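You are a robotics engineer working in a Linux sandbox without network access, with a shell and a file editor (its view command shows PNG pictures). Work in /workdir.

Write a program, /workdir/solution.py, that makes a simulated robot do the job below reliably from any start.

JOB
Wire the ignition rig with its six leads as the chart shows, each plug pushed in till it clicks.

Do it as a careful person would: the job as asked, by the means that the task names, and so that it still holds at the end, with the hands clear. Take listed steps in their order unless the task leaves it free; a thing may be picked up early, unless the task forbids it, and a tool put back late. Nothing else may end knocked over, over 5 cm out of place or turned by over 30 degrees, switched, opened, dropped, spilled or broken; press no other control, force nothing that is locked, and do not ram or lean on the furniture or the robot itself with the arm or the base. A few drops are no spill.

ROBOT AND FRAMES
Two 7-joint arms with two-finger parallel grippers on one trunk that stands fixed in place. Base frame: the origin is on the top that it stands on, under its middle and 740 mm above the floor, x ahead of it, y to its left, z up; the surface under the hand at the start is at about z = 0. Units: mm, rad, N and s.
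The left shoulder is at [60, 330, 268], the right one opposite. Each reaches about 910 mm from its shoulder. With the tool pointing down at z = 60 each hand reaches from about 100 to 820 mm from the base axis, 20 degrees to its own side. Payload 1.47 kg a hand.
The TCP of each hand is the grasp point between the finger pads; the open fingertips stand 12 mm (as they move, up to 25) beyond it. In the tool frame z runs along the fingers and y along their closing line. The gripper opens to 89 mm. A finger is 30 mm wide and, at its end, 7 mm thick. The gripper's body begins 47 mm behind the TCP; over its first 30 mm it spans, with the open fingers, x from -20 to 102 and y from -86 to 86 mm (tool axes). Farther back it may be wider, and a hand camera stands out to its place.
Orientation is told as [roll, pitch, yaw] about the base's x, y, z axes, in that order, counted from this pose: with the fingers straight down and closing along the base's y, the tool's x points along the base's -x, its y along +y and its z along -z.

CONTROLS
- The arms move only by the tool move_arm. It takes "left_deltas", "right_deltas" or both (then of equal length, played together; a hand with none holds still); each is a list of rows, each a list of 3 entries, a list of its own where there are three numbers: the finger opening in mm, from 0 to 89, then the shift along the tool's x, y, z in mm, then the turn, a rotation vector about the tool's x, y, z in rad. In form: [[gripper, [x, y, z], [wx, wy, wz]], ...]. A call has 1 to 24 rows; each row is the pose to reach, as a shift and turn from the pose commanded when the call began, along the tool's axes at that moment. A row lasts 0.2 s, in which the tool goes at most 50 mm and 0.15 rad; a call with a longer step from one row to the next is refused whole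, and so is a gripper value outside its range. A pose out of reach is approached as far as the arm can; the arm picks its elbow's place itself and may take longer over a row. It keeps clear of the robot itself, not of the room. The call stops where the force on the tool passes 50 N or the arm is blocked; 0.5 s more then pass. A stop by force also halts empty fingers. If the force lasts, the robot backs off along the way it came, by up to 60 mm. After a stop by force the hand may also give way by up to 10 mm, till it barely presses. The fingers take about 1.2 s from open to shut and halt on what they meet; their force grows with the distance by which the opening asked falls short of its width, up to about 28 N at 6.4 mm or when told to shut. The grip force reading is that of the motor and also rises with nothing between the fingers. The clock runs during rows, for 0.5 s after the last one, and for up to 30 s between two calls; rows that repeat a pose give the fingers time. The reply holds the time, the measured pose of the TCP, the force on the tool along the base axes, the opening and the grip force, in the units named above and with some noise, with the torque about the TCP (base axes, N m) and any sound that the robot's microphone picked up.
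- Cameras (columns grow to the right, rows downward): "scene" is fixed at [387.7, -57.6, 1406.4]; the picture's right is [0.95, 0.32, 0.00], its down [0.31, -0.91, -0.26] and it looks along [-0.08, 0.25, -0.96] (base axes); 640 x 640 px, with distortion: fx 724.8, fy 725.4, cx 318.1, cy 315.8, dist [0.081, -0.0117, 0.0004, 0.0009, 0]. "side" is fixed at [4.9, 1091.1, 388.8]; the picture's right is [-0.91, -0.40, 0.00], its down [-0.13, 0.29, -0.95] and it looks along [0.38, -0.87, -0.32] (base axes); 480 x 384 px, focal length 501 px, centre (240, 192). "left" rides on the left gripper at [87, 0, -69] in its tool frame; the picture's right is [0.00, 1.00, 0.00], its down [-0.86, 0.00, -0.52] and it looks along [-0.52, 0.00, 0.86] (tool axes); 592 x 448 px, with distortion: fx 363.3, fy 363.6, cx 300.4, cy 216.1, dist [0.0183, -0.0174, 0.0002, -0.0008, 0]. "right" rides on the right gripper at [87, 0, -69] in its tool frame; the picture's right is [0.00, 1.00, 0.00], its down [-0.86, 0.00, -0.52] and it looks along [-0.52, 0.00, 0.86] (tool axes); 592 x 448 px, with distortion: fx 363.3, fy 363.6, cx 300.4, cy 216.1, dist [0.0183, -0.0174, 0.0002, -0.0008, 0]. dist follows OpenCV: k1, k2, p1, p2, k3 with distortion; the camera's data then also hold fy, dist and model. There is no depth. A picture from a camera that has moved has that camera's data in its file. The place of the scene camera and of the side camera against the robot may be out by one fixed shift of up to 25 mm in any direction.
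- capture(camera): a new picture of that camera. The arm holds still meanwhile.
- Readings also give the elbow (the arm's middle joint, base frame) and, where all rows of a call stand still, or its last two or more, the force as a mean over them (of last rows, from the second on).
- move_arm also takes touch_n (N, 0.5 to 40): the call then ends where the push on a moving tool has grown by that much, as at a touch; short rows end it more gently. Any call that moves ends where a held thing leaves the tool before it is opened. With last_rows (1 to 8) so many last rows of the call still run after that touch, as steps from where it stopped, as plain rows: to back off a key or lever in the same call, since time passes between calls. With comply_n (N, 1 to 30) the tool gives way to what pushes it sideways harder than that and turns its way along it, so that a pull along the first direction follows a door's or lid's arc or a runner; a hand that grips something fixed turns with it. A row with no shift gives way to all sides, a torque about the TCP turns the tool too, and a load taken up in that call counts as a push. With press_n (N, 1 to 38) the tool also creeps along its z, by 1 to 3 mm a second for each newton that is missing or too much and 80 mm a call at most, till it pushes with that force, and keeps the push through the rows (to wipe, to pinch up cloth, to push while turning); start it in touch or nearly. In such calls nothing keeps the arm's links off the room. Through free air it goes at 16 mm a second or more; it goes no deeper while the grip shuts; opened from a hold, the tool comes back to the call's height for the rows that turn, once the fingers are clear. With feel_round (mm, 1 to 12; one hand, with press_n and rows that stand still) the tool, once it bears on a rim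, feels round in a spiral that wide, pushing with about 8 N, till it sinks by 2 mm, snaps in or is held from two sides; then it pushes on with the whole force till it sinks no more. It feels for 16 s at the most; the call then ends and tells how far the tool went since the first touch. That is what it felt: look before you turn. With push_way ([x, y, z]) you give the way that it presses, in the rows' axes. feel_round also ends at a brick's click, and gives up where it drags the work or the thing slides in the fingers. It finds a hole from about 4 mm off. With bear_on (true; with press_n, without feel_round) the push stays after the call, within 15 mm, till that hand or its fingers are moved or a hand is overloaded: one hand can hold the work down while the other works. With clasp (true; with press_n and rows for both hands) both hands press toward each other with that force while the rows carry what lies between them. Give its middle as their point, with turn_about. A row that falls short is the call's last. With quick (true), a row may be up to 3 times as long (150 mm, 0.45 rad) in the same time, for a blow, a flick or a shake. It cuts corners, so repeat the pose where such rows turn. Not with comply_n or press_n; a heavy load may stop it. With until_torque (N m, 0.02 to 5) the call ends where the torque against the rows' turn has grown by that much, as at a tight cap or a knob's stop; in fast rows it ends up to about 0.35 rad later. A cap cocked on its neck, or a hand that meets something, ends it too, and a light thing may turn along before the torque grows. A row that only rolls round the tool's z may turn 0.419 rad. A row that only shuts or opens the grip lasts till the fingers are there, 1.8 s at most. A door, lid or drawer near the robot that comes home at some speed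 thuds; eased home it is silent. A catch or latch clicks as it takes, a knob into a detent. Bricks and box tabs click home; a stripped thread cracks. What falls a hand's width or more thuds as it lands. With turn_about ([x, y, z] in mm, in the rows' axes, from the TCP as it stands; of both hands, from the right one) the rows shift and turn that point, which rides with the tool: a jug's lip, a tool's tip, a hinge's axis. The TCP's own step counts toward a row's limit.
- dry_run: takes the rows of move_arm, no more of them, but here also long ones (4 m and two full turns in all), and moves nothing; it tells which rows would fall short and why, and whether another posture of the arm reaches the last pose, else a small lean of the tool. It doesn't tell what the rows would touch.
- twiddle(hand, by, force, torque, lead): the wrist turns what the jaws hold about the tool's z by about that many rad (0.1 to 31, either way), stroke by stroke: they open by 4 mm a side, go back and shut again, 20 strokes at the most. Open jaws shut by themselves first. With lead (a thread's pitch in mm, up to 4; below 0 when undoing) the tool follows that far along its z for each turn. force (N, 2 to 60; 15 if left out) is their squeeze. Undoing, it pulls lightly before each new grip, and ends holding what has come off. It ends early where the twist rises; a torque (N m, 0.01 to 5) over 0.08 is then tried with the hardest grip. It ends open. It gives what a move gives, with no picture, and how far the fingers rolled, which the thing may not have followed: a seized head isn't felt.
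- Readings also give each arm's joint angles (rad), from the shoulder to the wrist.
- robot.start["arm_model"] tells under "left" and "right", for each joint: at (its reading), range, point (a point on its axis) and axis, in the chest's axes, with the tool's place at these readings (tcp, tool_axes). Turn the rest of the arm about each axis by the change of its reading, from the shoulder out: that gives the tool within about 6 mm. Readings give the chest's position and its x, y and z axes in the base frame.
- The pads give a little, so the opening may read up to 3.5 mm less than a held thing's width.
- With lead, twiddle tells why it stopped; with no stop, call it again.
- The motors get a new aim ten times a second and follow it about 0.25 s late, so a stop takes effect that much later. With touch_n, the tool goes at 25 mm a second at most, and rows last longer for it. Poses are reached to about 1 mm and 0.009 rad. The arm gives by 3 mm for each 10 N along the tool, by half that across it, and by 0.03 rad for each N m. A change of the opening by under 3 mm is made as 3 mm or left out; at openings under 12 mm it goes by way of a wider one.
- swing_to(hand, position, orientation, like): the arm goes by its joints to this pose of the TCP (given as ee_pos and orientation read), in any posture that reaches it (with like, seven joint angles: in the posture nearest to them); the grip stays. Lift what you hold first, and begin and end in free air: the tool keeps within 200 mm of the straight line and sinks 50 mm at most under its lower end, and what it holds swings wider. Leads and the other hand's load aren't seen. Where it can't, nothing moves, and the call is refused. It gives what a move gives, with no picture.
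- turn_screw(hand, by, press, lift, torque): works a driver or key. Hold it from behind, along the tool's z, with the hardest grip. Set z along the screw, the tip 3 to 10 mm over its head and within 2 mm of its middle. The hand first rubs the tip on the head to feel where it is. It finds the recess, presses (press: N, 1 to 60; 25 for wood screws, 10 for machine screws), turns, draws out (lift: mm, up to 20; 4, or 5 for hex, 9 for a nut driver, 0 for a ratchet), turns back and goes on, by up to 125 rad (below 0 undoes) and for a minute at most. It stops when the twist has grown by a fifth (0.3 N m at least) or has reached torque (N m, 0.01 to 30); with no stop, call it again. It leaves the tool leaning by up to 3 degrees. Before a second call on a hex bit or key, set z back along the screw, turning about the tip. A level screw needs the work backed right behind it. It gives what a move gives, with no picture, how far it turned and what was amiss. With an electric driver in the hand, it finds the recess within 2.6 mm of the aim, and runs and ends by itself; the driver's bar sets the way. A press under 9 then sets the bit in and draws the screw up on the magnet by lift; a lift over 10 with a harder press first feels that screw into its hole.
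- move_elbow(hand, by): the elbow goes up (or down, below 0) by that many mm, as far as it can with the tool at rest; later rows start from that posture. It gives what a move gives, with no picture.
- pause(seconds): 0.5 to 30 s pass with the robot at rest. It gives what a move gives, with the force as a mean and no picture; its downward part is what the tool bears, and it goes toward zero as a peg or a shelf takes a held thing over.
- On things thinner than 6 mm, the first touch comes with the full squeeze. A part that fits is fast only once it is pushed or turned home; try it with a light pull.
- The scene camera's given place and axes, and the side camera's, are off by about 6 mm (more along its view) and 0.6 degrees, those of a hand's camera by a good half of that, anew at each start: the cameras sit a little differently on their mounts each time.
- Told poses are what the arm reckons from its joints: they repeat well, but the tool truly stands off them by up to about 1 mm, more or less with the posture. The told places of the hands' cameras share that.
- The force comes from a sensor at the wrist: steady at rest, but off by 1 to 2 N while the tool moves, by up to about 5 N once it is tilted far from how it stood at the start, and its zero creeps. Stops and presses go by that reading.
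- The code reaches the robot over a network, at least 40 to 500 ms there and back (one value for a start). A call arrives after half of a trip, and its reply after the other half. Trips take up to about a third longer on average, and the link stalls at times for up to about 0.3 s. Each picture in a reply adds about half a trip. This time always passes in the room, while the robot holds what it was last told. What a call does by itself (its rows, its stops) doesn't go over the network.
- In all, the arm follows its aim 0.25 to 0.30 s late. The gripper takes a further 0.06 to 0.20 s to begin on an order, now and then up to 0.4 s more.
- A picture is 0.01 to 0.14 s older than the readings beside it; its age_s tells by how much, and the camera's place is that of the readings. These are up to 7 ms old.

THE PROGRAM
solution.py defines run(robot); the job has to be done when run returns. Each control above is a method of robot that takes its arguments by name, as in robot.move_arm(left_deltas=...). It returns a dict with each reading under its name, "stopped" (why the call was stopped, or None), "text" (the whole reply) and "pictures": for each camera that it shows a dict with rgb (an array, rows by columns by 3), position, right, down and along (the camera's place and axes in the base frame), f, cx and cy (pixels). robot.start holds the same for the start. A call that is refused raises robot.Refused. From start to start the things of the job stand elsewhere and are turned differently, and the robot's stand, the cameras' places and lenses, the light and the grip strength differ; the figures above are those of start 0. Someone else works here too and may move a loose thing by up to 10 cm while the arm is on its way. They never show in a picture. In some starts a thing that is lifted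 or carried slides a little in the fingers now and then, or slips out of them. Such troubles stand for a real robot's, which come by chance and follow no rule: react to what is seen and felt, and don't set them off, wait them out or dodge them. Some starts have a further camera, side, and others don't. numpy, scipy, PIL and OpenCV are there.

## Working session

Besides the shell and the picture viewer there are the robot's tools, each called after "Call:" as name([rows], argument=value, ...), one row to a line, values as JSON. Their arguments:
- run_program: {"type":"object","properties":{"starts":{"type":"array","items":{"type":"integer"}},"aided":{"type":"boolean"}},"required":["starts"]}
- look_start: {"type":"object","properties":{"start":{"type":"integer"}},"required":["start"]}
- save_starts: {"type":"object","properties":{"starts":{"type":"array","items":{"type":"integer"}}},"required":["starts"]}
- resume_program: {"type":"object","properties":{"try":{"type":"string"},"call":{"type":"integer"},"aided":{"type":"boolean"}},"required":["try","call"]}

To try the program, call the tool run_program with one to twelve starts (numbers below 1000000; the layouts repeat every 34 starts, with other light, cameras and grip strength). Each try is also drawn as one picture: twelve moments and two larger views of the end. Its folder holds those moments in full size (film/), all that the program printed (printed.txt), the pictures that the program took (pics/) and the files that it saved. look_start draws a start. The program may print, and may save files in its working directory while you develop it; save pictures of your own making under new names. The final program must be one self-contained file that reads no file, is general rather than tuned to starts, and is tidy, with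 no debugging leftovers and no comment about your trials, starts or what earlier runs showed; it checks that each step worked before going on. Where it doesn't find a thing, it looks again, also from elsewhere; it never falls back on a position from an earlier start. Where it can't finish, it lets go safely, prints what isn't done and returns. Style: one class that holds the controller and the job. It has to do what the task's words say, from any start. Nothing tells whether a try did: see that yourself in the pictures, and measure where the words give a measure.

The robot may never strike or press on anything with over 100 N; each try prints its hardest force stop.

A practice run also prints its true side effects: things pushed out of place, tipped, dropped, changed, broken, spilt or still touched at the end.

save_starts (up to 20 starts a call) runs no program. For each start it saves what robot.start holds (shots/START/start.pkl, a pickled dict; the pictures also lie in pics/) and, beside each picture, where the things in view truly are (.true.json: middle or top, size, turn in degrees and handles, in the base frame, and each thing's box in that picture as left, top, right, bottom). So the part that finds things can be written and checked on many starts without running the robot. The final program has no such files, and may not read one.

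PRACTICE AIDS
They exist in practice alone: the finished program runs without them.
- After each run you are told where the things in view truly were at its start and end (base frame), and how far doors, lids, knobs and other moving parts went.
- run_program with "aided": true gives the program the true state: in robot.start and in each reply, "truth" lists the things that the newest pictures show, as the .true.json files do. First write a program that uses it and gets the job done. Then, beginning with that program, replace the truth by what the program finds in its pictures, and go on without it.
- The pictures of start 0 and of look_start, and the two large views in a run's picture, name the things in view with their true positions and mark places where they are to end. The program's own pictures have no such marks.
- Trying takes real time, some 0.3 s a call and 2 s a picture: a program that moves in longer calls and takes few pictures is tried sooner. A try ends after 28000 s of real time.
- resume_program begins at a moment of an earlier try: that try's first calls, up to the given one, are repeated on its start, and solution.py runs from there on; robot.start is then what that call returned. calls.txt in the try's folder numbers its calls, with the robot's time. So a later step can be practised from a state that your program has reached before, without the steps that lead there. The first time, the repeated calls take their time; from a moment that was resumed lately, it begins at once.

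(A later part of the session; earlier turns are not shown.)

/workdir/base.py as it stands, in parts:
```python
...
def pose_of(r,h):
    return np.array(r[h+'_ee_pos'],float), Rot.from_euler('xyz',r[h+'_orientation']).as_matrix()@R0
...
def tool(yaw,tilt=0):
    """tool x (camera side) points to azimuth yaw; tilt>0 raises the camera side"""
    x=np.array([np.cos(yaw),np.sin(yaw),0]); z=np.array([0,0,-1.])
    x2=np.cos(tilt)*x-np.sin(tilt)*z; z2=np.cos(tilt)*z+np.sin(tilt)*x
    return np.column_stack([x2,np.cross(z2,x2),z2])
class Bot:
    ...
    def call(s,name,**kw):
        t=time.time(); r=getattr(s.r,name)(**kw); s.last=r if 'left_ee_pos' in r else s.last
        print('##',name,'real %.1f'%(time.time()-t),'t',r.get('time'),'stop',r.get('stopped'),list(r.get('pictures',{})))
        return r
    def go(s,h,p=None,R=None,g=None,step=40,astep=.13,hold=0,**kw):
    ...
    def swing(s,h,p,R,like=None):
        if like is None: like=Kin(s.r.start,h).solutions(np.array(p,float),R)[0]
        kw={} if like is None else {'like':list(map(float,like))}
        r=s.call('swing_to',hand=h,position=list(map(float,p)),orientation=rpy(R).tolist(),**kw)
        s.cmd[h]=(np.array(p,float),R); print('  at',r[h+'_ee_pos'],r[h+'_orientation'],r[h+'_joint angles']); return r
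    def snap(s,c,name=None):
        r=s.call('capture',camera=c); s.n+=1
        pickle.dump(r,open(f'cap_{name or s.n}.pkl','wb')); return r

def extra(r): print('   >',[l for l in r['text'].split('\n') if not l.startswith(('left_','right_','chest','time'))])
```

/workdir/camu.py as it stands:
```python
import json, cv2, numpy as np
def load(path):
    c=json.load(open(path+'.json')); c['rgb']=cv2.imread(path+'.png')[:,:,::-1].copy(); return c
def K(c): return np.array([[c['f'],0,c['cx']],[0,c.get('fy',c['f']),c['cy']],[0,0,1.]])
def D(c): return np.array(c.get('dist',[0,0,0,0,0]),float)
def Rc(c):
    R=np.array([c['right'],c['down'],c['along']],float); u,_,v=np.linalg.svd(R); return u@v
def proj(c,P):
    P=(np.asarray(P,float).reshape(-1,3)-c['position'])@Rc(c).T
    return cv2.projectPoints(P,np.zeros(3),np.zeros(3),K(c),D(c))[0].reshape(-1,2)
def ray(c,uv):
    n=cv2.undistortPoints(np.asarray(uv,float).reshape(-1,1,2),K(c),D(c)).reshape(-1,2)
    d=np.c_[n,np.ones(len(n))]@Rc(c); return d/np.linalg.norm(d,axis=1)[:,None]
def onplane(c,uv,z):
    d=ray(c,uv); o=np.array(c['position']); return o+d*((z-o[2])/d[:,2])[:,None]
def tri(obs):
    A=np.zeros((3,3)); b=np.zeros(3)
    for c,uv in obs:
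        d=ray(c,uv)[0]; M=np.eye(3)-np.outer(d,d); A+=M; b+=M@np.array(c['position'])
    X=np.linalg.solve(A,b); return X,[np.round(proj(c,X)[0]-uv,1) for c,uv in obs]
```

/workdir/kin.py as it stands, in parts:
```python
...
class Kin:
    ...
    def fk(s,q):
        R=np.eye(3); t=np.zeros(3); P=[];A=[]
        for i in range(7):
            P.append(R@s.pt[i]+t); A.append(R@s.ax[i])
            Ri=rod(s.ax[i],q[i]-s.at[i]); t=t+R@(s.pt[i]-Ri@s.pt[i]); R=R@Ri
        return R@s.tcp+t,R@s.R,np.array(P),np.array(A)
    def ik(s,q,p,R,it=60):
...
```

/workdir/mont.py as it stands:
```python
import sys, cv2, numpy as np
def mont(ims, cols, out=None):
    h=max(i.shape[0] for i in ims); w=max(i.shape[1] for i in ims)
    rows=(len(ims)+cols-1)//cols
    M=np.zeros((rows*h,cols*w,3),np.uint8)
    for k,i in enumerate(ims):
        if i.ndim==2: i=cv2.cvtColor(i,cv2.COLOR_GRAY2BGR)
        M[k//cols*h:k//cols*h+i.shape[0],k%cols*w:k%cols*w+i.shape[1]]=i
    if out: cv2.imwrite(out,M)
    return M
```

Call:
run_program(starts=[0])

```text
start 0: the program ran to its end; ended at 67 s after 41 calls; force stops 0; side effects: none; picture: runs/004_start0/film.png
truly, at the start (base frame, mm): spark lead middle [307.0, 634.0, 3.0]; orange plug middle [310.0, 516.0, 7.0], turned -62.0 degrees; orange plug middle [347.0, 545.0, 7.0], turned -13.0 degrees; spark lead middle [452.0, 676.0, 2.0]; orange plug middle [405.0, 577.0, 7.0], turned -126.0 degrees; orange plug middle [446.0, 567.0, 7.0], turned -105.0 degrees; spark lead middle [351.0, -170.0, 2.0]; orange plug middle [313.0, -68.0, 7.0], turned -106.0 degrees; orange plug middle [355.0, -61.0, 7.0], turned -78.0 degrees; spark lead middle [499.0, -118.0, 2.0]; orange plug middle [524.0, -11.0, 7.0],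 turned -139.0 degrees; orange plug middle [562.0, -29.0, 7.0], turned -112.0 degrees; red lead middle [270.0, 638.0, 4.0]; red plug middle [198.0, 575.0, 7.0], turned -34.0 degrees; red plug middle [238.0, 522.0, 7.0], turned -16.0 degrees; blue lead middle [209.0, -119.0, 2.0]
truly, at the end (base frame, mm): spark lead middle [307.0, 634.0, 3.0]; orange plug middle [310.0, 516.0, 7.0], turned -62.0 degrees; orange plug middle [347.0, 545.0, 7.0], turned -13.0 degrees; spark lead middle [452.0, 676.0, 2.0]; orange plug middle [405.0, 577.0, 7.0], turned -126.0 degrees; orange plug middle [446.0, 567.0, 7.0], turned -105.0 degrees; spark lead middle [351.0, -170.0, 2.0]; orange plug middle [313.0, -68.0, 7.0], turned -106.0 degrees; orange plug middle [355.0, -61.0, 7.0], turned -78.0 degrees; spark lead middle [499.0, -118.0, 2.0]; orange plug middle [524.0, -11.0, 7.0], turned -139.0 degrees; orange plug middle [562.0, -29.0, 7.0], turned -112.0 degrees; red lead middle [270.0, 638.0, 4.0]; red plug middle [198.0, 575.0, 7.0], turned -34.0 degrees; red plug middle [238.0, 522.0, 7.0], turned -16.0 degrees; blue lead middle [209.0, -119.0, 2.0]
0, 0.1, -0.2] T [0.0, 0.01, -0.01] w 12.4 0.1 q [-1.695, 0.339, 2.094, 2.286, -0.339, 1.056, 0.597]
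## swing_to real 7.0 t 54.1 stop None []
  at [449.6, 149.6, 230.4] [0.009, 1.401, 1.583] [-0.147, 0.082, -0.005, 2.403, 1.351, 1.527, -2.491]
## move_arm real 2.5 t 55.6 stop None []
  at [450.5  59.9 199.8] err [ 0.5 -0.1 -0.2] [ 0.07  0.13 -0.11] F [1.6, -0.1, -0.8] T [-0.1, -0.07, -0.24] w 88.8 0.1 q [-0.096, 0.511, 0.136, 2.323, 1.662, 1.785, -2.822]
## capture real 1.9 t None stop None ['left']
## move_arm real 1.4 t 56.9 stop None []
  at [ 449.9 -200.8  119.7] err [-0.1 -0.8 -0.3] [-0.23  0.34 -0.09] F [0.0, -0.1, -0.3] T [0.01, 0.01, -0.01] w 12.4 0.0 q [-1.548, 0.093, 1.871, 2.409, -0.129, 0.77, 0.421]
## capture real 1.7 t None stop None ['left']
## move_arm real 3.8 t 60.4 stop None []
  at [ 449.9 -199.8  199.9] err [-0.1  0.2 -0.1] [-0.11  0.23 -0.16] F [0.0, -0.1, -0.1] T [0.03, 0.01, 0.0] w 12.4 0.2 q [-1.901, 0.25, 2.269, 2.292, -0.223, 1.028, 2.077]
## capture real 2.4 t None stop None ['left']
## move_arm real 2.3 t 63.1 stop None []
  at [ 450.  -199.8  199.7] err [ 0.   0.2 -0.3] [-0.11  0.17  0.01] F [0.2, -0.1, -0.2] T [0.03, 0.02, 0.0] w 29.6 0.0 q [-1.899, 0.25, 2.269, 2.29, -0.223, 1.028, 2.073]
## capture real 1.7 t None stop None ['left']
## move_arm real 2.4 t 66.3 stop None []
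  at [ 450.  -199.9  199.6] err [ 0.   0.1 -0.4] [-0.11  0.17 -0.1 ] F [0.2, -0.2, -0.1] T [0.04, 0.03, 0.0] w 88.8 0.1 q [-1.899, 0.25, 2.269, 2.29, -0.223, 1.028, 2.073]
## capture real 2.4 t None stop None ['left']
## dry_run real 2.4 t None stop None []
{'stopped': None, 'text': 'right hand would fall short: row 2 (row 2: the arm is stretched; short by 165.0 mm and 0.0 rad; no clear posture reaches the last pose from here)', 'right hand would fall short': 'row 2 (row 2: the arm is stretched; short by 165.0 mm and 0.0 rad; no clear posture reaches the last pose from here)', 'pictures': {}}
## dry_run real 0.3 t None stop None []
{'stopped': None, 'text': 'every row is in reach', 'every row is in reach': '', 'pictures': {}}
## dry_run real 1.9 t None stop None []
{'stopped': None, 'text': 'right hand would fall short: row 1, 2 (row 1: joint 3, 7 at its end (1 is at the shoulder); short by 30.0 mm and 1.833 rad; another posture of the arm reaches the last pose)', 'right hand would fall short': 'row 1, 2 (row 1: joint 3, 7 at its end (1 is at the shoulder); short by 30.0 mm and 1.833 rad; another posture of the arm reaches the last pose)', 'pictures': {}}
```

```bash
cd /workdir; grep -E -B3 "TOUCH|SHORT" runs/004_start0/printed.txt | grep -v "^##" | cut -c1-260;  head -3 runs/004_start0/printed.txt; ls runs/004_start0/pics | grep png; python3 -c "
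from mont import *
import glob
ims=[cv2.imread(f) for f in sorted(glob.glob('runs/004_start0/pics/0[1-9]*_left.png'))]
mont([cv2.resize(i[:,120:480],None,fx=1.5,fy=1.5,interpolation=cv2.INTER_CUBIC) for i in ims],3,'v/a.png')
"
```

```text
  at [ 450.1 -380.1   25.3] err [ 0.1 -0.1 15.3] [-0.11 -0.11 -0.21] F [0.3, -0.2, 0.0] T [0.04, 0.01, 0.0] w 13.6 0.1 q [-0.084, 0.166, -0.042, 2.532, 0.012, 0.44, -0.133]
   > ["right joints allow a turn about the tool's z of: [3.316, -3.665]", "stopped in row 6 (right hand): the force on the tool changed by as much as was asked; the commanded pose now lies on the row's line, as far along as the tool got"]
TOUCH 13 0 [449.9, -380.1, 25.3] [0.3, -0.1, 0.0] [0.03, 0.03, 0.0] [0.002, 0.002, 3.138]
--
  at [ 449.7 -379.7   25.1] err [-0.3  0.3 15.1] [-0.11 -0.    0.32] F [0.0, 0.2, 0.6] T [-0.01, 0.0, 0.0] w 29.6 0.0 q [-0.084, 0.168, -0.042, 2.532, 0.012, 0.443, -0.14]
   > ["right joints allow a turn about the tool's z of: [4.014, -3.665]", "stopped in row 7 (right hand): the force on the tool changed by as much as was asked; the commanded pose now lies on the row's line, as far along as the tool got"]
TOUCH 30 0 [449.7, -379.7, 25.1] [0.1, 0.2, 0.5] [-0.01, 0.0, -0.01] [0.002, 0.0, -3.136]
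--
  at [ 450.4 -380.2   26.8] err [ 0.4 -0.2 16.8] [ 0.16  0.11 -0.03] F [0.1, 2.1, -0.4] T [-0.2, -0.14, -0.26] w 12.4 0.1 q [-0.923, 0.888, 0.593, 2.889, -0.12, -1.339, -0.634]
   > ["right joints allow a turn about the tool's z of: [5.061, -4.014]", "stopped in row 10 (right hand): the force on the tool changed by as much as was asked; the commanded pose now lies on the row's line, as far along as the tool got"]
TOUCH 13 0.96 [450.4, -380.2, 26.8] [0.3, 2.0, -0.5] [-0.19, -0.13, -0.25] [-0.005, 0.958, 3.137]
--
  at [ 449.9 -380.1   28.5] err [-0.1 -0.1 18.5] [-0.16  0.11 -0.14] F [-0.1, 1.8, -0.4] T [-0.2, -0.1, -0.19] w 12.4 0.1 q [-0.92, 0.627, 0.689, 2.927, 0.063, -1.03, -0.529]
   > ["right joints allow a turn about the tool's z of: [5.061, -4.363]", "stopped in row 8 (right hand): the force on the tool changed by as much as was asked; the commanded pose now lies on the row's line, as far along as the tool got"]
TOUCH 13 0.785 [449.9, -380.1, 28.5] [-0.1, 1.9, -0.5] [-0.19, -0.09, -0.18] [0.003, 0.786, 3.142]
--
  at [ 449.9 -380.3   29.2] err [-0.1 -0.3 19.2] [ 0.21 -0.17 -0.01] F [0.5, -1.2, 0.8] T [0.19, 0.06, -0.08] w 12.4 0.0 q [-0.96, 0.648, 0.918, 2.066, -0.548, 1.211, 0.309]
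   > ["right joints allow a turn about the tool's z of: [2.967, -3.665]", "stopped in row 9 (right hand): the force on the tool changed by as much as was asked; the commanded pose now lies on the row's line, as far along as the tool got"]
TOUCH 13 -0.45 [449.9, -380.3, 29.2] [0.3, -1.1, 0.7] [0.17, 0.03, -0.08] [-0.004, -0.447, -3.14]
## swing_to real 4.2 t 3.7 stop None []
  at [400.0, -329.8, 149.8] [-0.002, 0.0, -3.14] [-0.026, -0.332, 0.024, 2.615, 0.014, 0.859, -0.014]
## move_arm real 2.8 t 6.4 stop None []
000_left.png
000_right.png
000_scene.png
000_side.png
038_left.png
040_left.png
043_left.png
045_left.png
048_left.png
```

View /workdir/v/a.png

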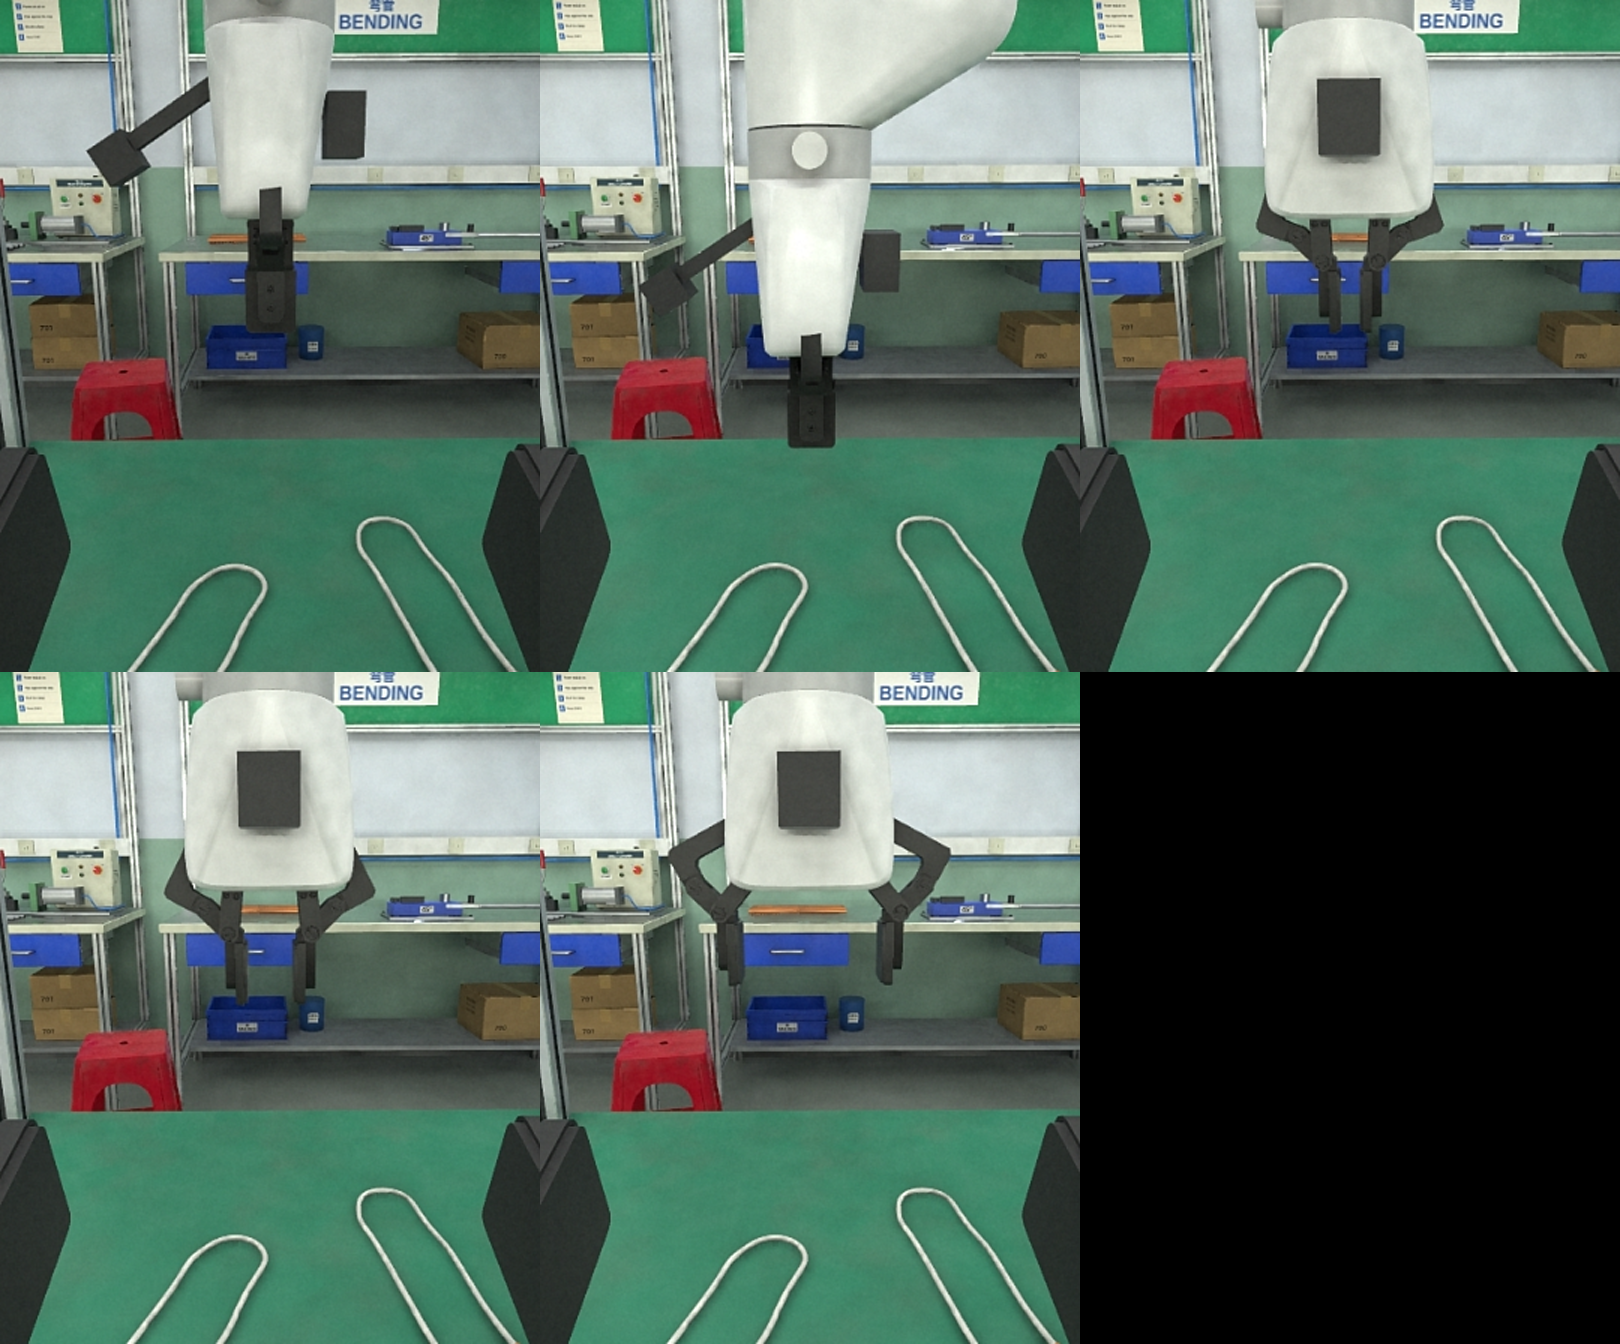

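```bash
cd /workdir; python3 - <<'E'
from camu import *
P='runs/004_start0/pics/'
C=[load(P+n+'_left') for n in ['038','040','043','045','048']]
def q(k,x,y,yp):
    uv=np.array([(x-540*(k%3)+.5)/1.5-.5+120,(y-672*(k//3)+.5)/1.5-.5]); d=ray(C[k],uv)[0]; o=np.array(C[k]['position']); X=o+d*(yp-o[1])/d[1]
    return X
for k,pts in {0:[(271,332,-190),(88,152,-185),(118,186,-185),(150,160,-185),(122,128,-185),(208,82,-200),(365,92,-182),(365,157,-182),(325,157,-182),(222,215,-160),(308,215,-160),(207,25,-200),(333,25,-200)],1:[(811,447,-190),(748,130,-200),(872,130,-200),(1015,45,-200),(748,0,-200)],2:[(1336,332,-185),(1372,332,-185),(1257,232,-200),(1443,232,-200),(1270,40,-200),(1428,40,-200),(1318,318,-190),(1382,318,-190),(1313,265,-190),(1388,265,-190),(1318,80,-145),(1380,80,-145),(1256,25,-200)]}.items():
    X0=q(k,*pts[0]); print(k,X0.round(1))
    for p in pts[1:]:
        X=q(k,*p)-X0; print(p,round(X[0],1),round(25.2-X[2],1))
E
cat > exp.py <<'E'
def run(robot):
    b=Bot(robot); h='right'
    th=np.radians(35); az=np.arctan2(.985,-.17); a=np.array([np.cos(az),np.sin(az),0])
    c=np.array([355,-61,6.5]); front=c+11.5*a
    R=tool(az,np.pi/2-th)
    corner=front-20.5*a; corner[2]=.8
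    p=corner-R@[-15,0,25.2]
    f_t=R.T@(front-p); print('front in tool',f_t)
    def T(r): print([(t['name'][:3],t['centre'],t.get('tilt')) for t in r['truth'] if 'plug' in t['name'] and t['centre'][1]<300])
    b.swing('left',[420,330,260],tool(-np.pi/2,0.8))
    b.swing(h,[355,-260,200],tool(az,0.3))
    b.go(h,p+[0,-30,90],R,g=26); T(b.snap(h))
    b.go(h,p+[0,0,15]); b.snap(h)
    b.go(h,p,step=5,touch_n=4)
    b.go(h,g=0); T(b.snap(h))
    b.go(h,p+[0,0,100],step=20); T(b.snap(h))
    R2=tool(0,-th)
    S=np.array([348,99.8,40.])
    p2=S-R2@f_t
    b.go(h,p2+[0,-60,80],tool(az/2,0),step=20); T(b.snap(h))
    b.go(h,p2+[0,0,22],R2,step=20); T(b.snap(h)); b.snap('left')
    r=b.go(h,p2+[0,0,12],step=2,touch_n=3); extra(r); b.snap(h)
    z=R2.T@[0,0,-1]
    r=b.call('move_arm',right_deltas=[[0,[0,0,0],[0,0,0]]]*4,press_n=25,feel_round=4,push_way=z.tolist()); print(r['text']); b.cmd[h]=pose_of(r,h); print('goal',p2)
    T(b.snap(h)); b.snap('left')
    b.go(h,g=24,hold=2); b.go(h,b.cmd[h][0]+[40,0,30],step=10); b.go(h,b.cmd[h][0]+[0,0,120]); 
    b.go(h,[300,0,260],tool(0,.4),g=89); T(b.snap(h)); b.snap('left'); T(b.snap('side'))
E
cat kin.py base.py exp.py > solution.py
```

```text
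0 [ 449.5 -190.   171. ]
(88, 152, -185) 107.6 -85.5
(118, 186, -185) 91.4 -66.3
(150, 160, -185) 71.5 -81.1
(122, 128, -185) 86.8 -98.9
(208, 82, -200) 37.6 -126.4
(365, 92, -182) -53.4 -118.2
(365, 157, -182) -54.9 -82.9
(325, 157, -182) -31.5 -82.9
(222, 215, -160) 27.6 -50.7
(308, 215, -160) -20.6 -50.7
(207, 25, -200) 37.3 -157.0
(333, 25, -200) -36.1 -157.2
1 [ 449.4 -190.    89. ]
(748, 130, -200) 38.6 -181.1
(872, 130, -200) -37.0 -181.2
(1015, 45, -200) -119.8 -228.4
(748, 0, -200) 36.5 -251.7
2 [ 459.1 -185.   172. ]
(1372, 332, -185) -23.0 25.2
(1257, 232, -200) 50.4 -36.7
(1443, 232, -200) -68.3 -36.9
(1270, 40, -200) 38.0 -147.9
(1428, 40, -200) -54.7 -148.1
(1318, 318, -190) 11.7 17.2
(1382, 318, -190) -29.6 17.2
(1313, 265, -190) 14.4 -17.1
(1388, 265, -190) -32.9 -17.1
(1318, 80, -145) 7.2 -116.8
(1380, 80, -145) -24.0 -116.8
(1256, 25, -200) 45.8 -155.8
```

Call:
run_program(starts=[0], aided=true)

```text
start 0: the program ran to its end; ended at 38 s after 28 calls; force stops 0; side effects: none; picture: runs/005_start0/film.png
truly, at the start (base frame, mm): spark lead middle [307.0, 634.0, 3.0]; orange plug middle [310.0, 516.0, 7.0], turned -62.0 degrees; orange plug middle [347.0, 545.0, 7.0], turned -13.0 degrees; spark lead middle [452.0, 676.0, 2.0]; orange plug middle [405.0, 577.0, 7.0], turned -126.0 degrees; orange plug middle [446.0, 567.0, 7.0], turned -105.0 degrees; spark lead middle [351.0, -170.0, 2.0]; orange plug middle [313.0, -68.0, 7.0], turned -106.0 degrees; orange plug middle [355.0, -61.0, 7.0], turned -78.0 degrees; spark lead middle [499.0, -118.0, 2.0]; orange plug middle [524.0, -11.0, 7.0], turned -139.0 degrees; orange plug middle [562.0, -29.0, 7.0], turned -112.0 degrees; red lead middle [270.0, 638.0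, 4.0]; red plug middle [198.0, 575.0, 7.0], turned -34.0 degrees; red plug middle [238.0, 522.0, 7.0], turned -16.0 degrees; blue lead middle [209.0, -119.0, 2.0]
truly, at the end (base frame, mm): spark lead middle [307.0, 634.0, 3.0]; orange plug middle [310.0, 516.0, 7.0], turned -62.0 degrees; orange plug middle [347.0, 545.0, 7.0], turned -13.0 degrees; spark lead middle [452.0, 676.0, 2.0]; orange plug middle [405.0, 577.0, 7.0], turned -126.0 degrees; orange plug middle [446.0, 567.0, 7.0], turned -105.0 degrees; spark lead middle [271.0, 91.0, 70.0]; orange plug middle [291.0, -20.0, 9.0], turned -171.0 degrees; orange plug middle [349.0, 100.0, 52.0], turned -178.0 degrees; spark lead middle [499.0, -118.0, 2.0]; orange plug middle [524.0, -11.0, 7.0], turned -139.0 degrees; orange plug middle [562.0, -29.0, 7.0], turned -112.0 degrees; red lead middle [270.0, 638.0, 4.0]; red plug middle [198.0, 575.0, 7.0], turned -34.0 degrees; red plug middle [238.0, 522.0, 7.0], turned -16.0 degrees; blue lead middle [209.0, -119.0, 2.0]
st_force: [0.9, 0.3, 0.0]
left_mean force: [0.91, 0.14, 0.12]
left_wrist_torque: [-0.03, 0.1, -0.1]
left_gripper_width: 88.8
left_grasp_force: 0.0
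left_joint angles: [-0.311, -0.188, -0.129, 2.271, 0.686, 1.489, -2.218]
left_elbow: [54.0, 335.1, 565.8]
right_ee_pos: [371.2, 101.0, 68.1]
right_orientation: [0.012, -0.757, -3.127]
right_wrist_force: [0.8, -2.0, 1.6]
right_mean force: [1.23, -2.34, 13.71]
right_wrist_torque: [0.27, 0.06, -0.22]
right_gripper_width: 13.2
right_grasp_force: 27.1
right_joint angles: [0.415, 0.935, 0.496, 1.299, 0.127, 1.532, 0.78]
right_elbow: [291.0, -200.9, 404.9]
right joints allow a turn about the tool's z of: [2.443, -4.363]
the right tool went since the first touch: [1.5, 0.9, -14.4]
chest position: [0.1, 0.2, 267.9]
chest axes: [[1.0, 0.0, 0.0], [0.0, 1.0, 0.0], [0.0, 0.0, 1.0]]
heard: snap
stopped in row 4 (right hand): it sank and bears again, or is held from two sides; the commanded pose is now the measured one
goal [369.04140686  99.8         72.53898497]
## capture real 2.6 t None stop None ['right']
[('ora', [291.0, -20.0, 9.0], 78), ('ora', [349.0, 100.0, 52.0], 0), ('ora', [524.0, -11.0, 7.0], 90), ('ora', [562.0, -29.0, 7.0], 90)]
## capture real 1.4 t None stop None ['left']
## move_arm real 2.3 t 31.6 stop None []
  at [371.2 101.   68. ] err [ 0.   0.  -0.1] [0. 0. 0.] F [0.6, -2.0, 0.4] T [0.22, 0.02, -0.2] w 24.0 0.1 q [0.415, 0.935, 0.496, 1.299, 0.127, 1.532, 0.78]
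## move_arm real 1.8 t 33.3 stop None []
  at [411.  100.6  98. ] err [-0.2 -0.4 -0.1] [ 0.   -0.06 -0.06] F [0.9, -2.0, 0.5] T [0.22, 0.05, -0.21] w 24.0 0.1 q [0.438, 1.021, 0.478, 1.033, 0.108, 1.712, 0.787]
## move_arm real 1.5 t 34.9 stop None []
  at [410.9 101.1 218.1] err [-0.3  0.1  0. ] [ 0.   -0.06 -0.06] F [0.8, -2.2, 0.2] T [0.25, 0.07, -0.22] w 24.0 0.1 q [0.471, 0.965, 0.499, 0.785, 0.152, 1.986, 0.89]
## move_arm real 3.4 t 37.5 stop None []
  at [ 2.996e+02 -2.000e-01  2.596e+02] err [-0.4 -0.2 -0.4] [0.11 0.   0.07] F [0.1, 1.2, -0.7] T [-0.16, -0.03, -0.07] w 88.8 0.1 q [0.408, -0.468, 0.625, 2.409, -0.087, 0.902, 1.056]
## capture real 1.7 t None stop None ['right']
[('ora', [291.0, -20.0, 9.0], 77), ('ora', [349.0, 100.0, 52.0], 0), ('ora', [524.0, -11.0, 7.0], 90), ('ora', [562.0, -29.0, 7.0], 90)]
## capture real 1.4 t None stop None ['left']
## capture real 1.7 t None stop None ['side']
[('ora', [291.0, -20.0, 9.0], 77), ('ora', [349.0, 100.0, 52.0], 0), ('ora', [524.0, -11.0, 7.0], 90), ('ora', [562.0, -29.0, 7.0], 90)]
```

```bash
cd /workdir; grep -v "^##" runs/005_start0/printed.txt | head -22 | cut -c1-230; python3 -c "
from mont import *
import glob
fs=[f for f in sorted(glob.glob('runs/005_start0/pics/*.png')) if '/000' not in f]
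print(fs)
mont([cv2.imread(f) for f in fs[1:]],3,'v/a.png')
"
```

```text
front in tool [1.42748360e+00 2.42954921e-15 3.87232312e+01]
  at [419.8, 330.3, 260.2] [0.004, 0.799, 1.571] [-0.311, -0.188, -0.129, 2.271, 0.686, 1.489, -2.218]
  at [354.6, -260.2, 200.3] [0.002, 0.304, -1.401] [-0.131, -0.536, 0.143, 2.621, 0.412, 1.14, -1.939]
  at [ 358.6 -112.1  117.4] err [ 0.  -0.4 -0.1] [-0.41  0.06  0.01] F [0.9, -0.8, -0.6] T [0.15, 0.11, 0.09] w 25.6 0.1 q [0.113, -0.035, 0.051, 2.63, 1.213, 1.058, -2.501]
[('ora', [313.0, -68.0, 7.0], 90), ('ora', [355.0, -61.0, 7.0], 90), ('ora', [524.0, -11.0, 7.0], 90), ('ora', [562.0, -29.0, 7.0], 90)]
  at [358.2 -81.7  42.1] err [-0.4  0.  -0.4] [0.2  0.23 0.1 ] F [0.5, -1.2, -0.9] T [0.21, 0.09, 0.03] w 25.6 0.1 q [0.164, 0.251, 0.108, 2.56, 1.424, 0.946, -2.731]
  at [358.4 -81.6  27.2] err [-0.2  0.1 -0.3] [ 0.21  0.17 -0.1 ] F [0.8, -1.3, -0.4] T [0.16, 0.11, 0.07] w 25.6 0.1 q [0.164, 0.305, 0.11, 2.545, 1.45, 0.934, -2.775]
  at [358.5 -81.5  27.3] err [-0.1  0.2 -0.2] [ 0.21  0.17 -0.1 ] F [0.9, -1.2, -0.4] T [0.2, 0.11, 0.07] w 12.8 27.4 q [0.164, 0.305, 0.11, 2.545, 1.45, 0.934, -2.775]
[('ora', [313.0, -68.0, 7.0], 90), ('ora', [355.0, -61.0, 7.0], 90), ('ora', [524.0, -11.0, 7.0], 90), ('ora', [562.0, -29.0, 7.0], 90)]
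  at [358.3 -82.1 127.4] err [-0.3 -0.4 -0.1] [ 0.09  0.18 -0.06] F [0.8, -1.1, -1.0] T [0.2, 0.12, 0.08] w 12.8 28.1 q [0.154, -0.045, 0.103, 2.616, 1.276, 1.03, -2.457]
[('ora', [308.0, -69.0, 7.0], 90), ('ora', [355.0, -62.0, 107.0], 90), ('ora', [524.0, -11.0, 7.0], 90), ('ora', [562.0, -29.0, 7.0], 90)]
  at [369.1  39.5 152.6] err [ 0.1 -0.3  0.1] [ 0.    0.   -0.07] F [0.1, 0.0, -0.4] T [0.01, 0.02, 0.01] w 13.2 28.0 q [0.283, 0.155, 0.611, 2.114, -0.112, 0.904, 0.087]
[('ora', [302.0, -65.0, 11.0], 67), ('ora', [366.0, 36.0, 124.0], 35), ('ora', [524.0, -11.0, 7.0], 90), ('ora', [562.0, -29.0, 7.0], 90)]
  at [369.5  99.9  94.6] err [0.5 0.1 0.1] [ 0.19  0.12 -0.11] F [0.6, -1.5, 0.3] T [0.19, 0.03, -0.12] w 13.2 27.4 q [0.415, 0.749, 0.476, 1.484, 0.131, 1.393, 0.798]
[('ora', [291.0, -20.0, 9.0], 79), ('ora', [349.0, 100.0, 74.0], 0), ('ora', [524.0, -11.0, 7.0], 90), ('ora', [562.0, -29.0, 7.0], 90)]
  at [369.3  99.7  85. ] err [ 0.3 -0.1  0.5] [ 0.19  0.12 -0.1 ] F [1.0, -1.1, 0.8] T [0.25, 0.06, -0.17] w 13.2 27.9 q [0.4, 0.77, 0.501, 1.491, 0.11, 1.372, 0.805]
   > ["right joints allow a turn about the tool's z of: [2.443, -4.538]"]
time: 29.4
left_ee_pos: [419.8, 330.3, 260.1]
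left_orientation: [0.006, 0.799, 1.571]
left_wrist_force: [0.9, 0.3, 0.0]
left_mean force: [0.91, 0.14, 0.12]
['runs/005_start0/pics/005_right.png', 'runs/005_start0/pics/008_right.png', 'runs/005_start0/pics/011_right.png', 'runs/005_start0/pics/013_right.png', 'runs/005_start0/pics/016_right.png', 'runs/005_start0/pics/019_right.png', 'runs/005_start0/pics/020_left.png', 'runs/005_start0/pics/022_right.png', 'runs/005_start0/pics/025_right.png', 'runs/005_start0/pics/026_left.png', 'runs/005_start0/pics/032_right.png', 'runs/005_start0/pics/033_left.png', 'runs/005_start0/pics/034_side.png']
```

View /workdir/v/a.png

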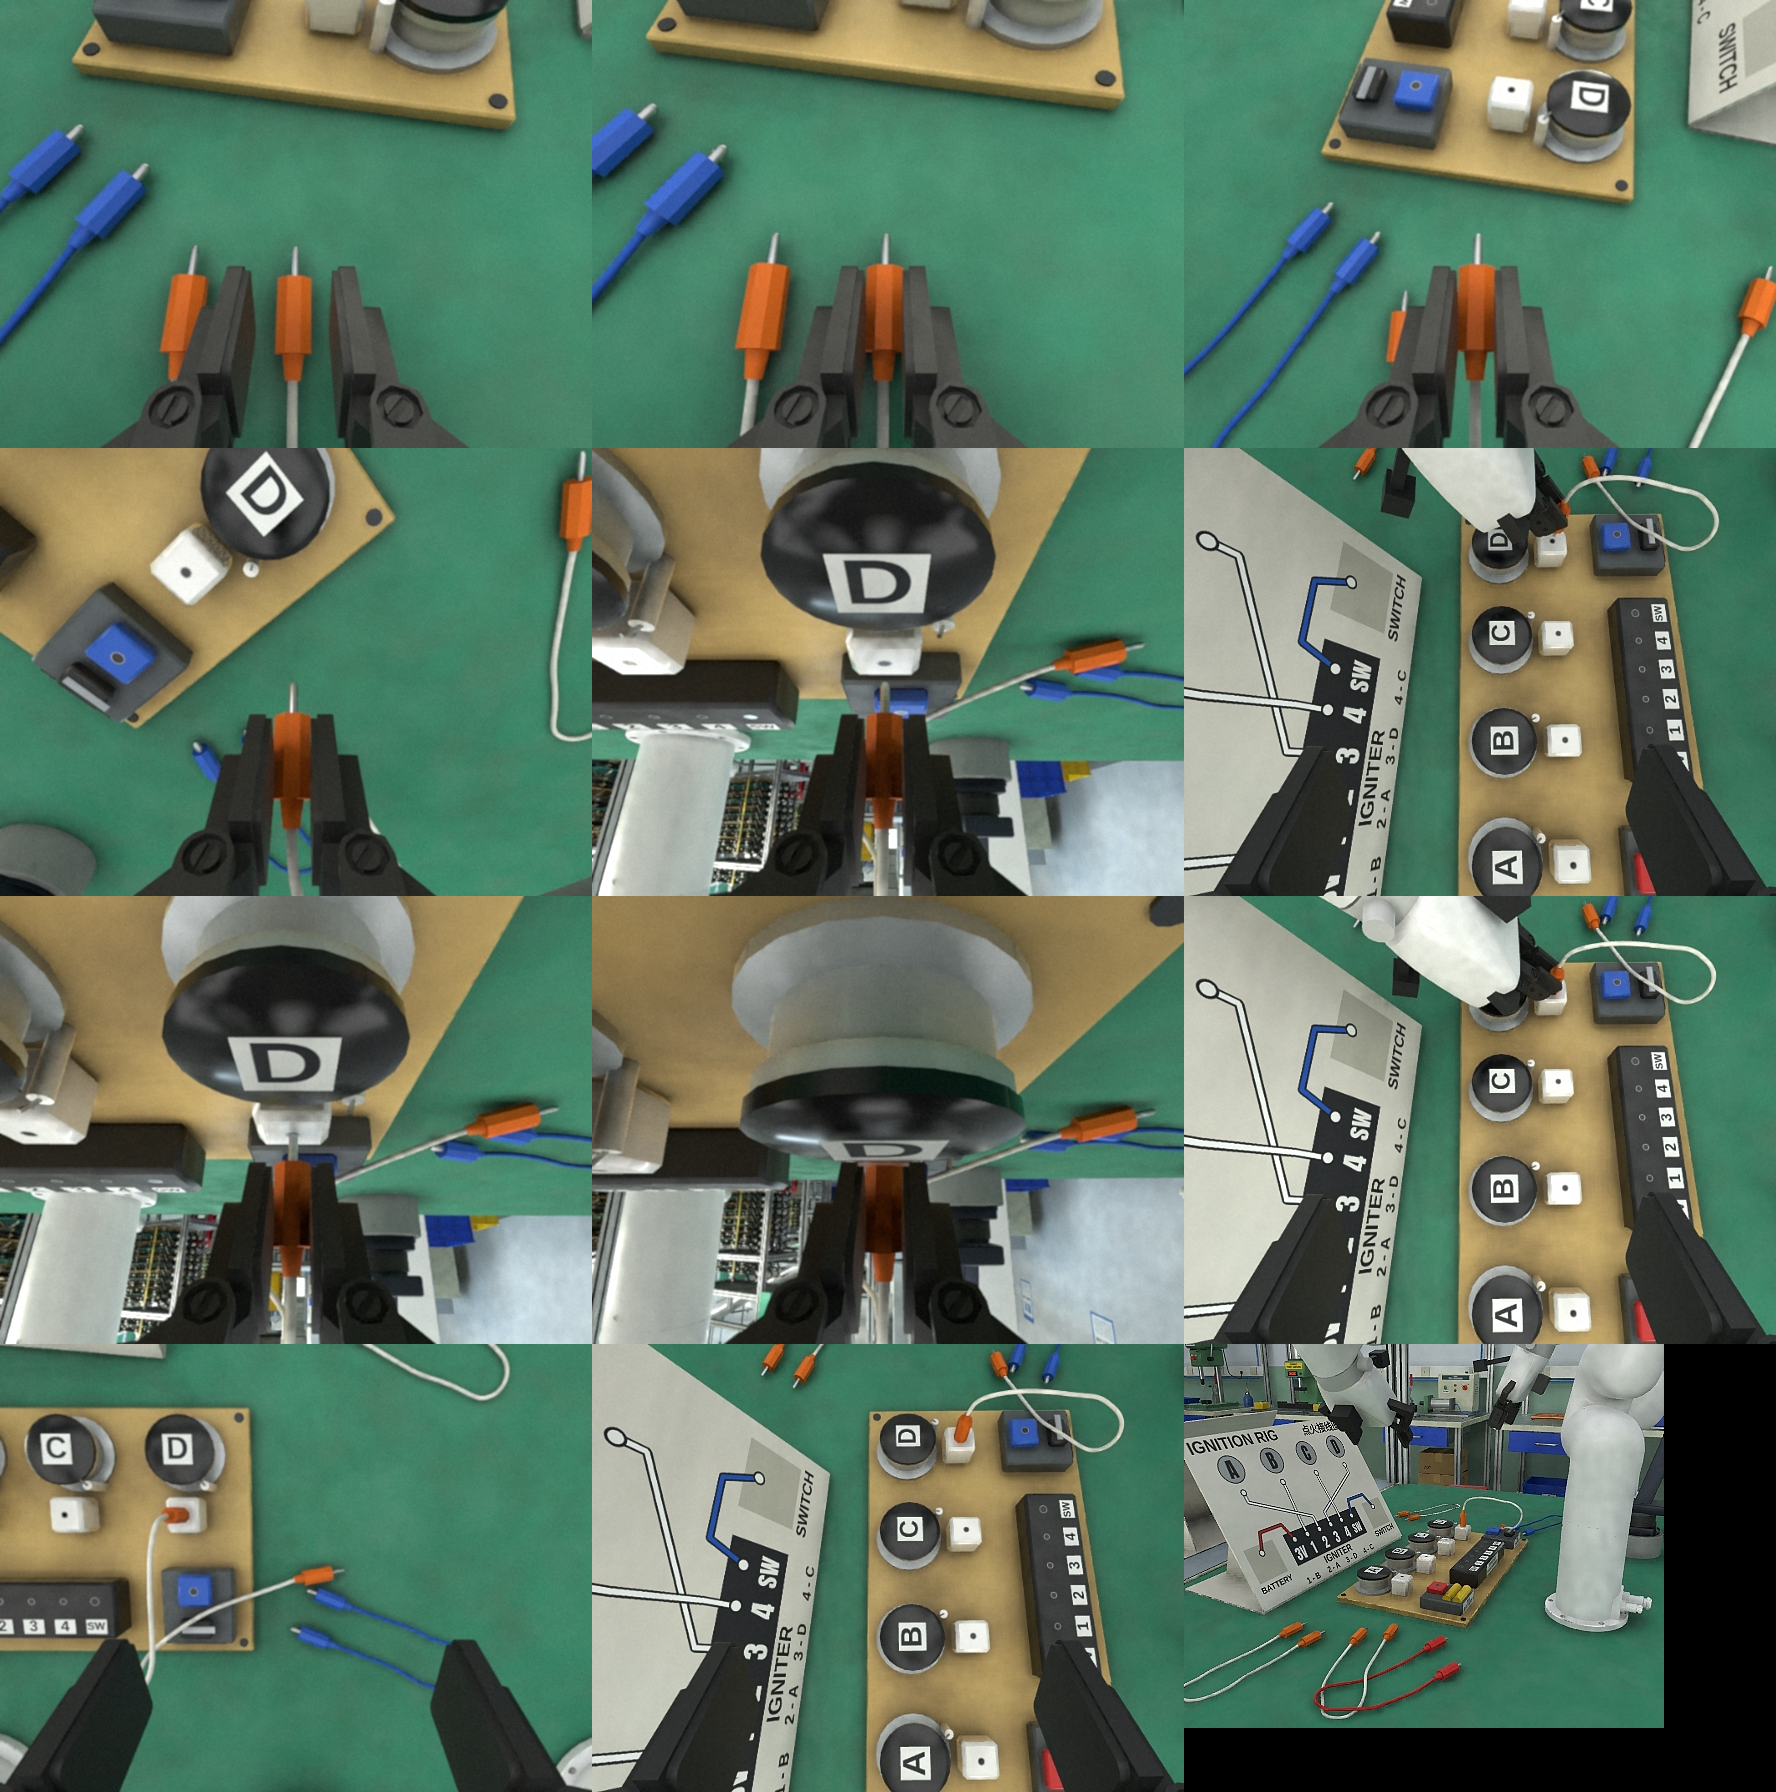

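```bash
cd /workdir; cat > t_ik.py <<'E'
import re,pickle,sys,numpy as np
from kin import *
st=pickle.load(open('shots/0/start.pkl','rb'))
for run,h in (('005_start0','right'),('004_start0','right'),('003_start0','left')):
    K=Kin(st,h); Q=[]
    for l in open(f'runs/{run}/printed.txt'):
        if l.startswith('  at') and ' q [' in l: Q.append(np.array(eval(l.split(' q ')[1])))
    for a,b in zip(Q,Q[1:]):
        if np.abs(a-b).max()<.25: continue
        pa,Ra=K.fk(a)[:2]; pb,Rb=K.fk(b)[:2]; w=Rot.from_matrix(Ra.T@Rb).as_rotvec(); q=a
        for t in np.linspace(0,1,30)[1:]: q,ok=K.ik(q,pa+(pb-pa)*t,Ra@Rot.from_rotvec(w*t).as_matrix())
        print(b,(q-b).round(2),ok)
E
python3 t_ik.py
```

```text
[ 0.164  0.251  0.108  2.56   1.424  0.946 -2.731] [ 0. -0. -0.  0.  0.  0. -0.] True
[ 0.154 -0.045  0.103  2.616  1.276  1.03  -2.457] [ 0. -0. -0.  0. -0. -0. -0.] True
[ 0.283  0.155  0.611  2.114 -0.112  0.904  0.087] [-0.01  0.    0.01 -0.   -0.    0.    0.  ] True
[0.415 0.749 0.476 1.484 0.131 1.393 0.798] [-0.    0.    0.01 -0.   -0.   -0.    0.  ] True
[0.438 1.021 0.478 1.033 0.108 1.712 0.787] [-0.  0.  0.  0. -0. -0.  0.] True
[0.471 0.965 0.499 0.785 0.152 1.986 0.89 ] [-0.    0.    0.01  0.   -0.01 -0.    0.  ] True
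[ 0.408 -0.468  0.625  2.409 -0.087  0.902  1.056] [ 0.02  0.01 -0.02  0.   -0.01  0.    0.01] True
[-0.955  0.742  0.651  2.946 -0.087 -1.271 -0.567] [ 1.02 -0.72 -0.9  -0.13  2.98  1.93 -2.47] True
[-0.99   0.473  0.773  2.969  0.061 -0.93  -0.456] [-0.    0.    0.01 -0.    0.   -0.   -0.  ] True
[-1.     0.593  0.974  2.068 -0.506  1.253  0.288] [-0.02  0.02  0.02 -0.   -0.02  0.01  0.01] True
[-1.695  0.339  2.094  2.286 -0.339  1.056  0.597] [-0.04 -0.02  0.03  0.    0.02 -0.01 -0.02] True
[-0.096  0.511  0.136  2.323  1.662  1.785 -2.822] [-1.3   1.55  1.12  0.12 -1.93 -1.28  1.09] True
[-1.548  0.093  1.871  2.409 -0.129  0.77   0.421] [ 1.25 -0.13 -1.26  0.    0.16 -0.01 -0.12] True
[-1.901  0.25   2.269  2.292 -0.223  1.028  2.077] [ 0.  0. -0. -0. -0.  0.  0.] True
[ 0.654 -1.33  -0.429  3.163 -0.747  0.983  0.796] [-0.75 -0.1   1.11 -0.    1.49 -0.   -0.93] False
[ 1.333 -2.021 -0.899  3.161 -1.33   1.876  1.185] [-0.17  0.17  0.05 -0.    0.09 -0.23 -0.06] False
[ 0.688 -1.861 -1.274  3.084 -1.536  1.524  0.597] [ 0.05 -0.16 -0.03 -0.   -0.06  0.16  0.  ] True
[ 1.747 -1.201 -1.098  2.897 -1.471  1.325  1.632] [ 0.09 -0.17 -0.04 -0.   -0.07  0.18  0.01] True
[ 1.494 -1.208 -1.038  2.597 -0.878  1.55   2.231] [ 0. -0.  0. -0.  0.  0.  0.] True
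[ 1.641 -1.452 -1.054  2.574 -1.002  1.761  1.161] [-0.  0. -0.  0.  0. -0. -0.] True
[ 1.778 -1.665 -1.026  2.552 -1.084  1.97   0.068] [-0.  0. -0.  0.  0. -0. -0.] True
[ 1.335 -1.677 -0.826  2.555 -1.152  1.892  0.785] [-0. -0.  0.  0. -0.  0. -0.] True
[ 0.792 -1.658 -1.361  2.615 -1.491  1.531  0.262] [ 0.09 -0.36  0.07 -0.   -0.15  0.35  0.  ] True
[ 1.04  -1.391 -1.361  2.409 -1.276  1.644  1.829] [ 0. -0.  0. -0. -0.  0.  0.] True
[ 1.122 -1.248 -1.068  2.171 -0.991  1.841  1.794] [ 0. -0.  0.  0. -0.  0.  0.] True
```

```bash
cd /workdir; cat > exp.py <<'E'
def run(robot):
    b=Bot(robot)
    ys=[t['centre'][1] for t in robot.start['truth'] if 'plug' in t['name']]
    sg=1 if np.mean(ys)>0 else -1
    near,far=('left','right') if sg>0 else ('right','left')
    def view(h,c,az,z,tilt,first=False):
        R=tool(az,tilt); d=R@[-.45,0,.89]; cam=np.array(c)-d*(z-c[2])/-d[2]; p=cam-R@[87,0,-69]
        if first: b.swing(h,p,R); b.go(h)
        else: b.go(h,p,R,hold=1)
        b.snap(h)
    b.swing(far,[225,-616*sg,330],tool(-sg*1.0))
    c=[330,250*sg,30]
    view(near,c,0,400,.2,True); view(near,c,-1.2*sg,300,.1); view(near,[330,200*sg,30],0,230,.3); view(near,[330,300*sg,30],0,230,.3); view(near,c,1.2*sg,300,.1)
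    c=[330,560*sg,5]
    for az in (1.6,.7,-.3): view(near,c,az*sg,330,.1)
    b.swing(near,[420,250*sg,330],tool(np.pi,-.4)); b.snap(near)
    b.swing(near,[225,616*sg,330],tool(sg*1.0))
    c=[330,-40*sg,5]
    for k,az in enumerate((-.2,.8,1.7)): view(far,c,az*sg,330,.1,k==0)
    view(far,[330,200*sg,30],1.2*sg,300,.7)
E
cat kin.py base.py exp.py > solution.py
```

```text
(no output)
```

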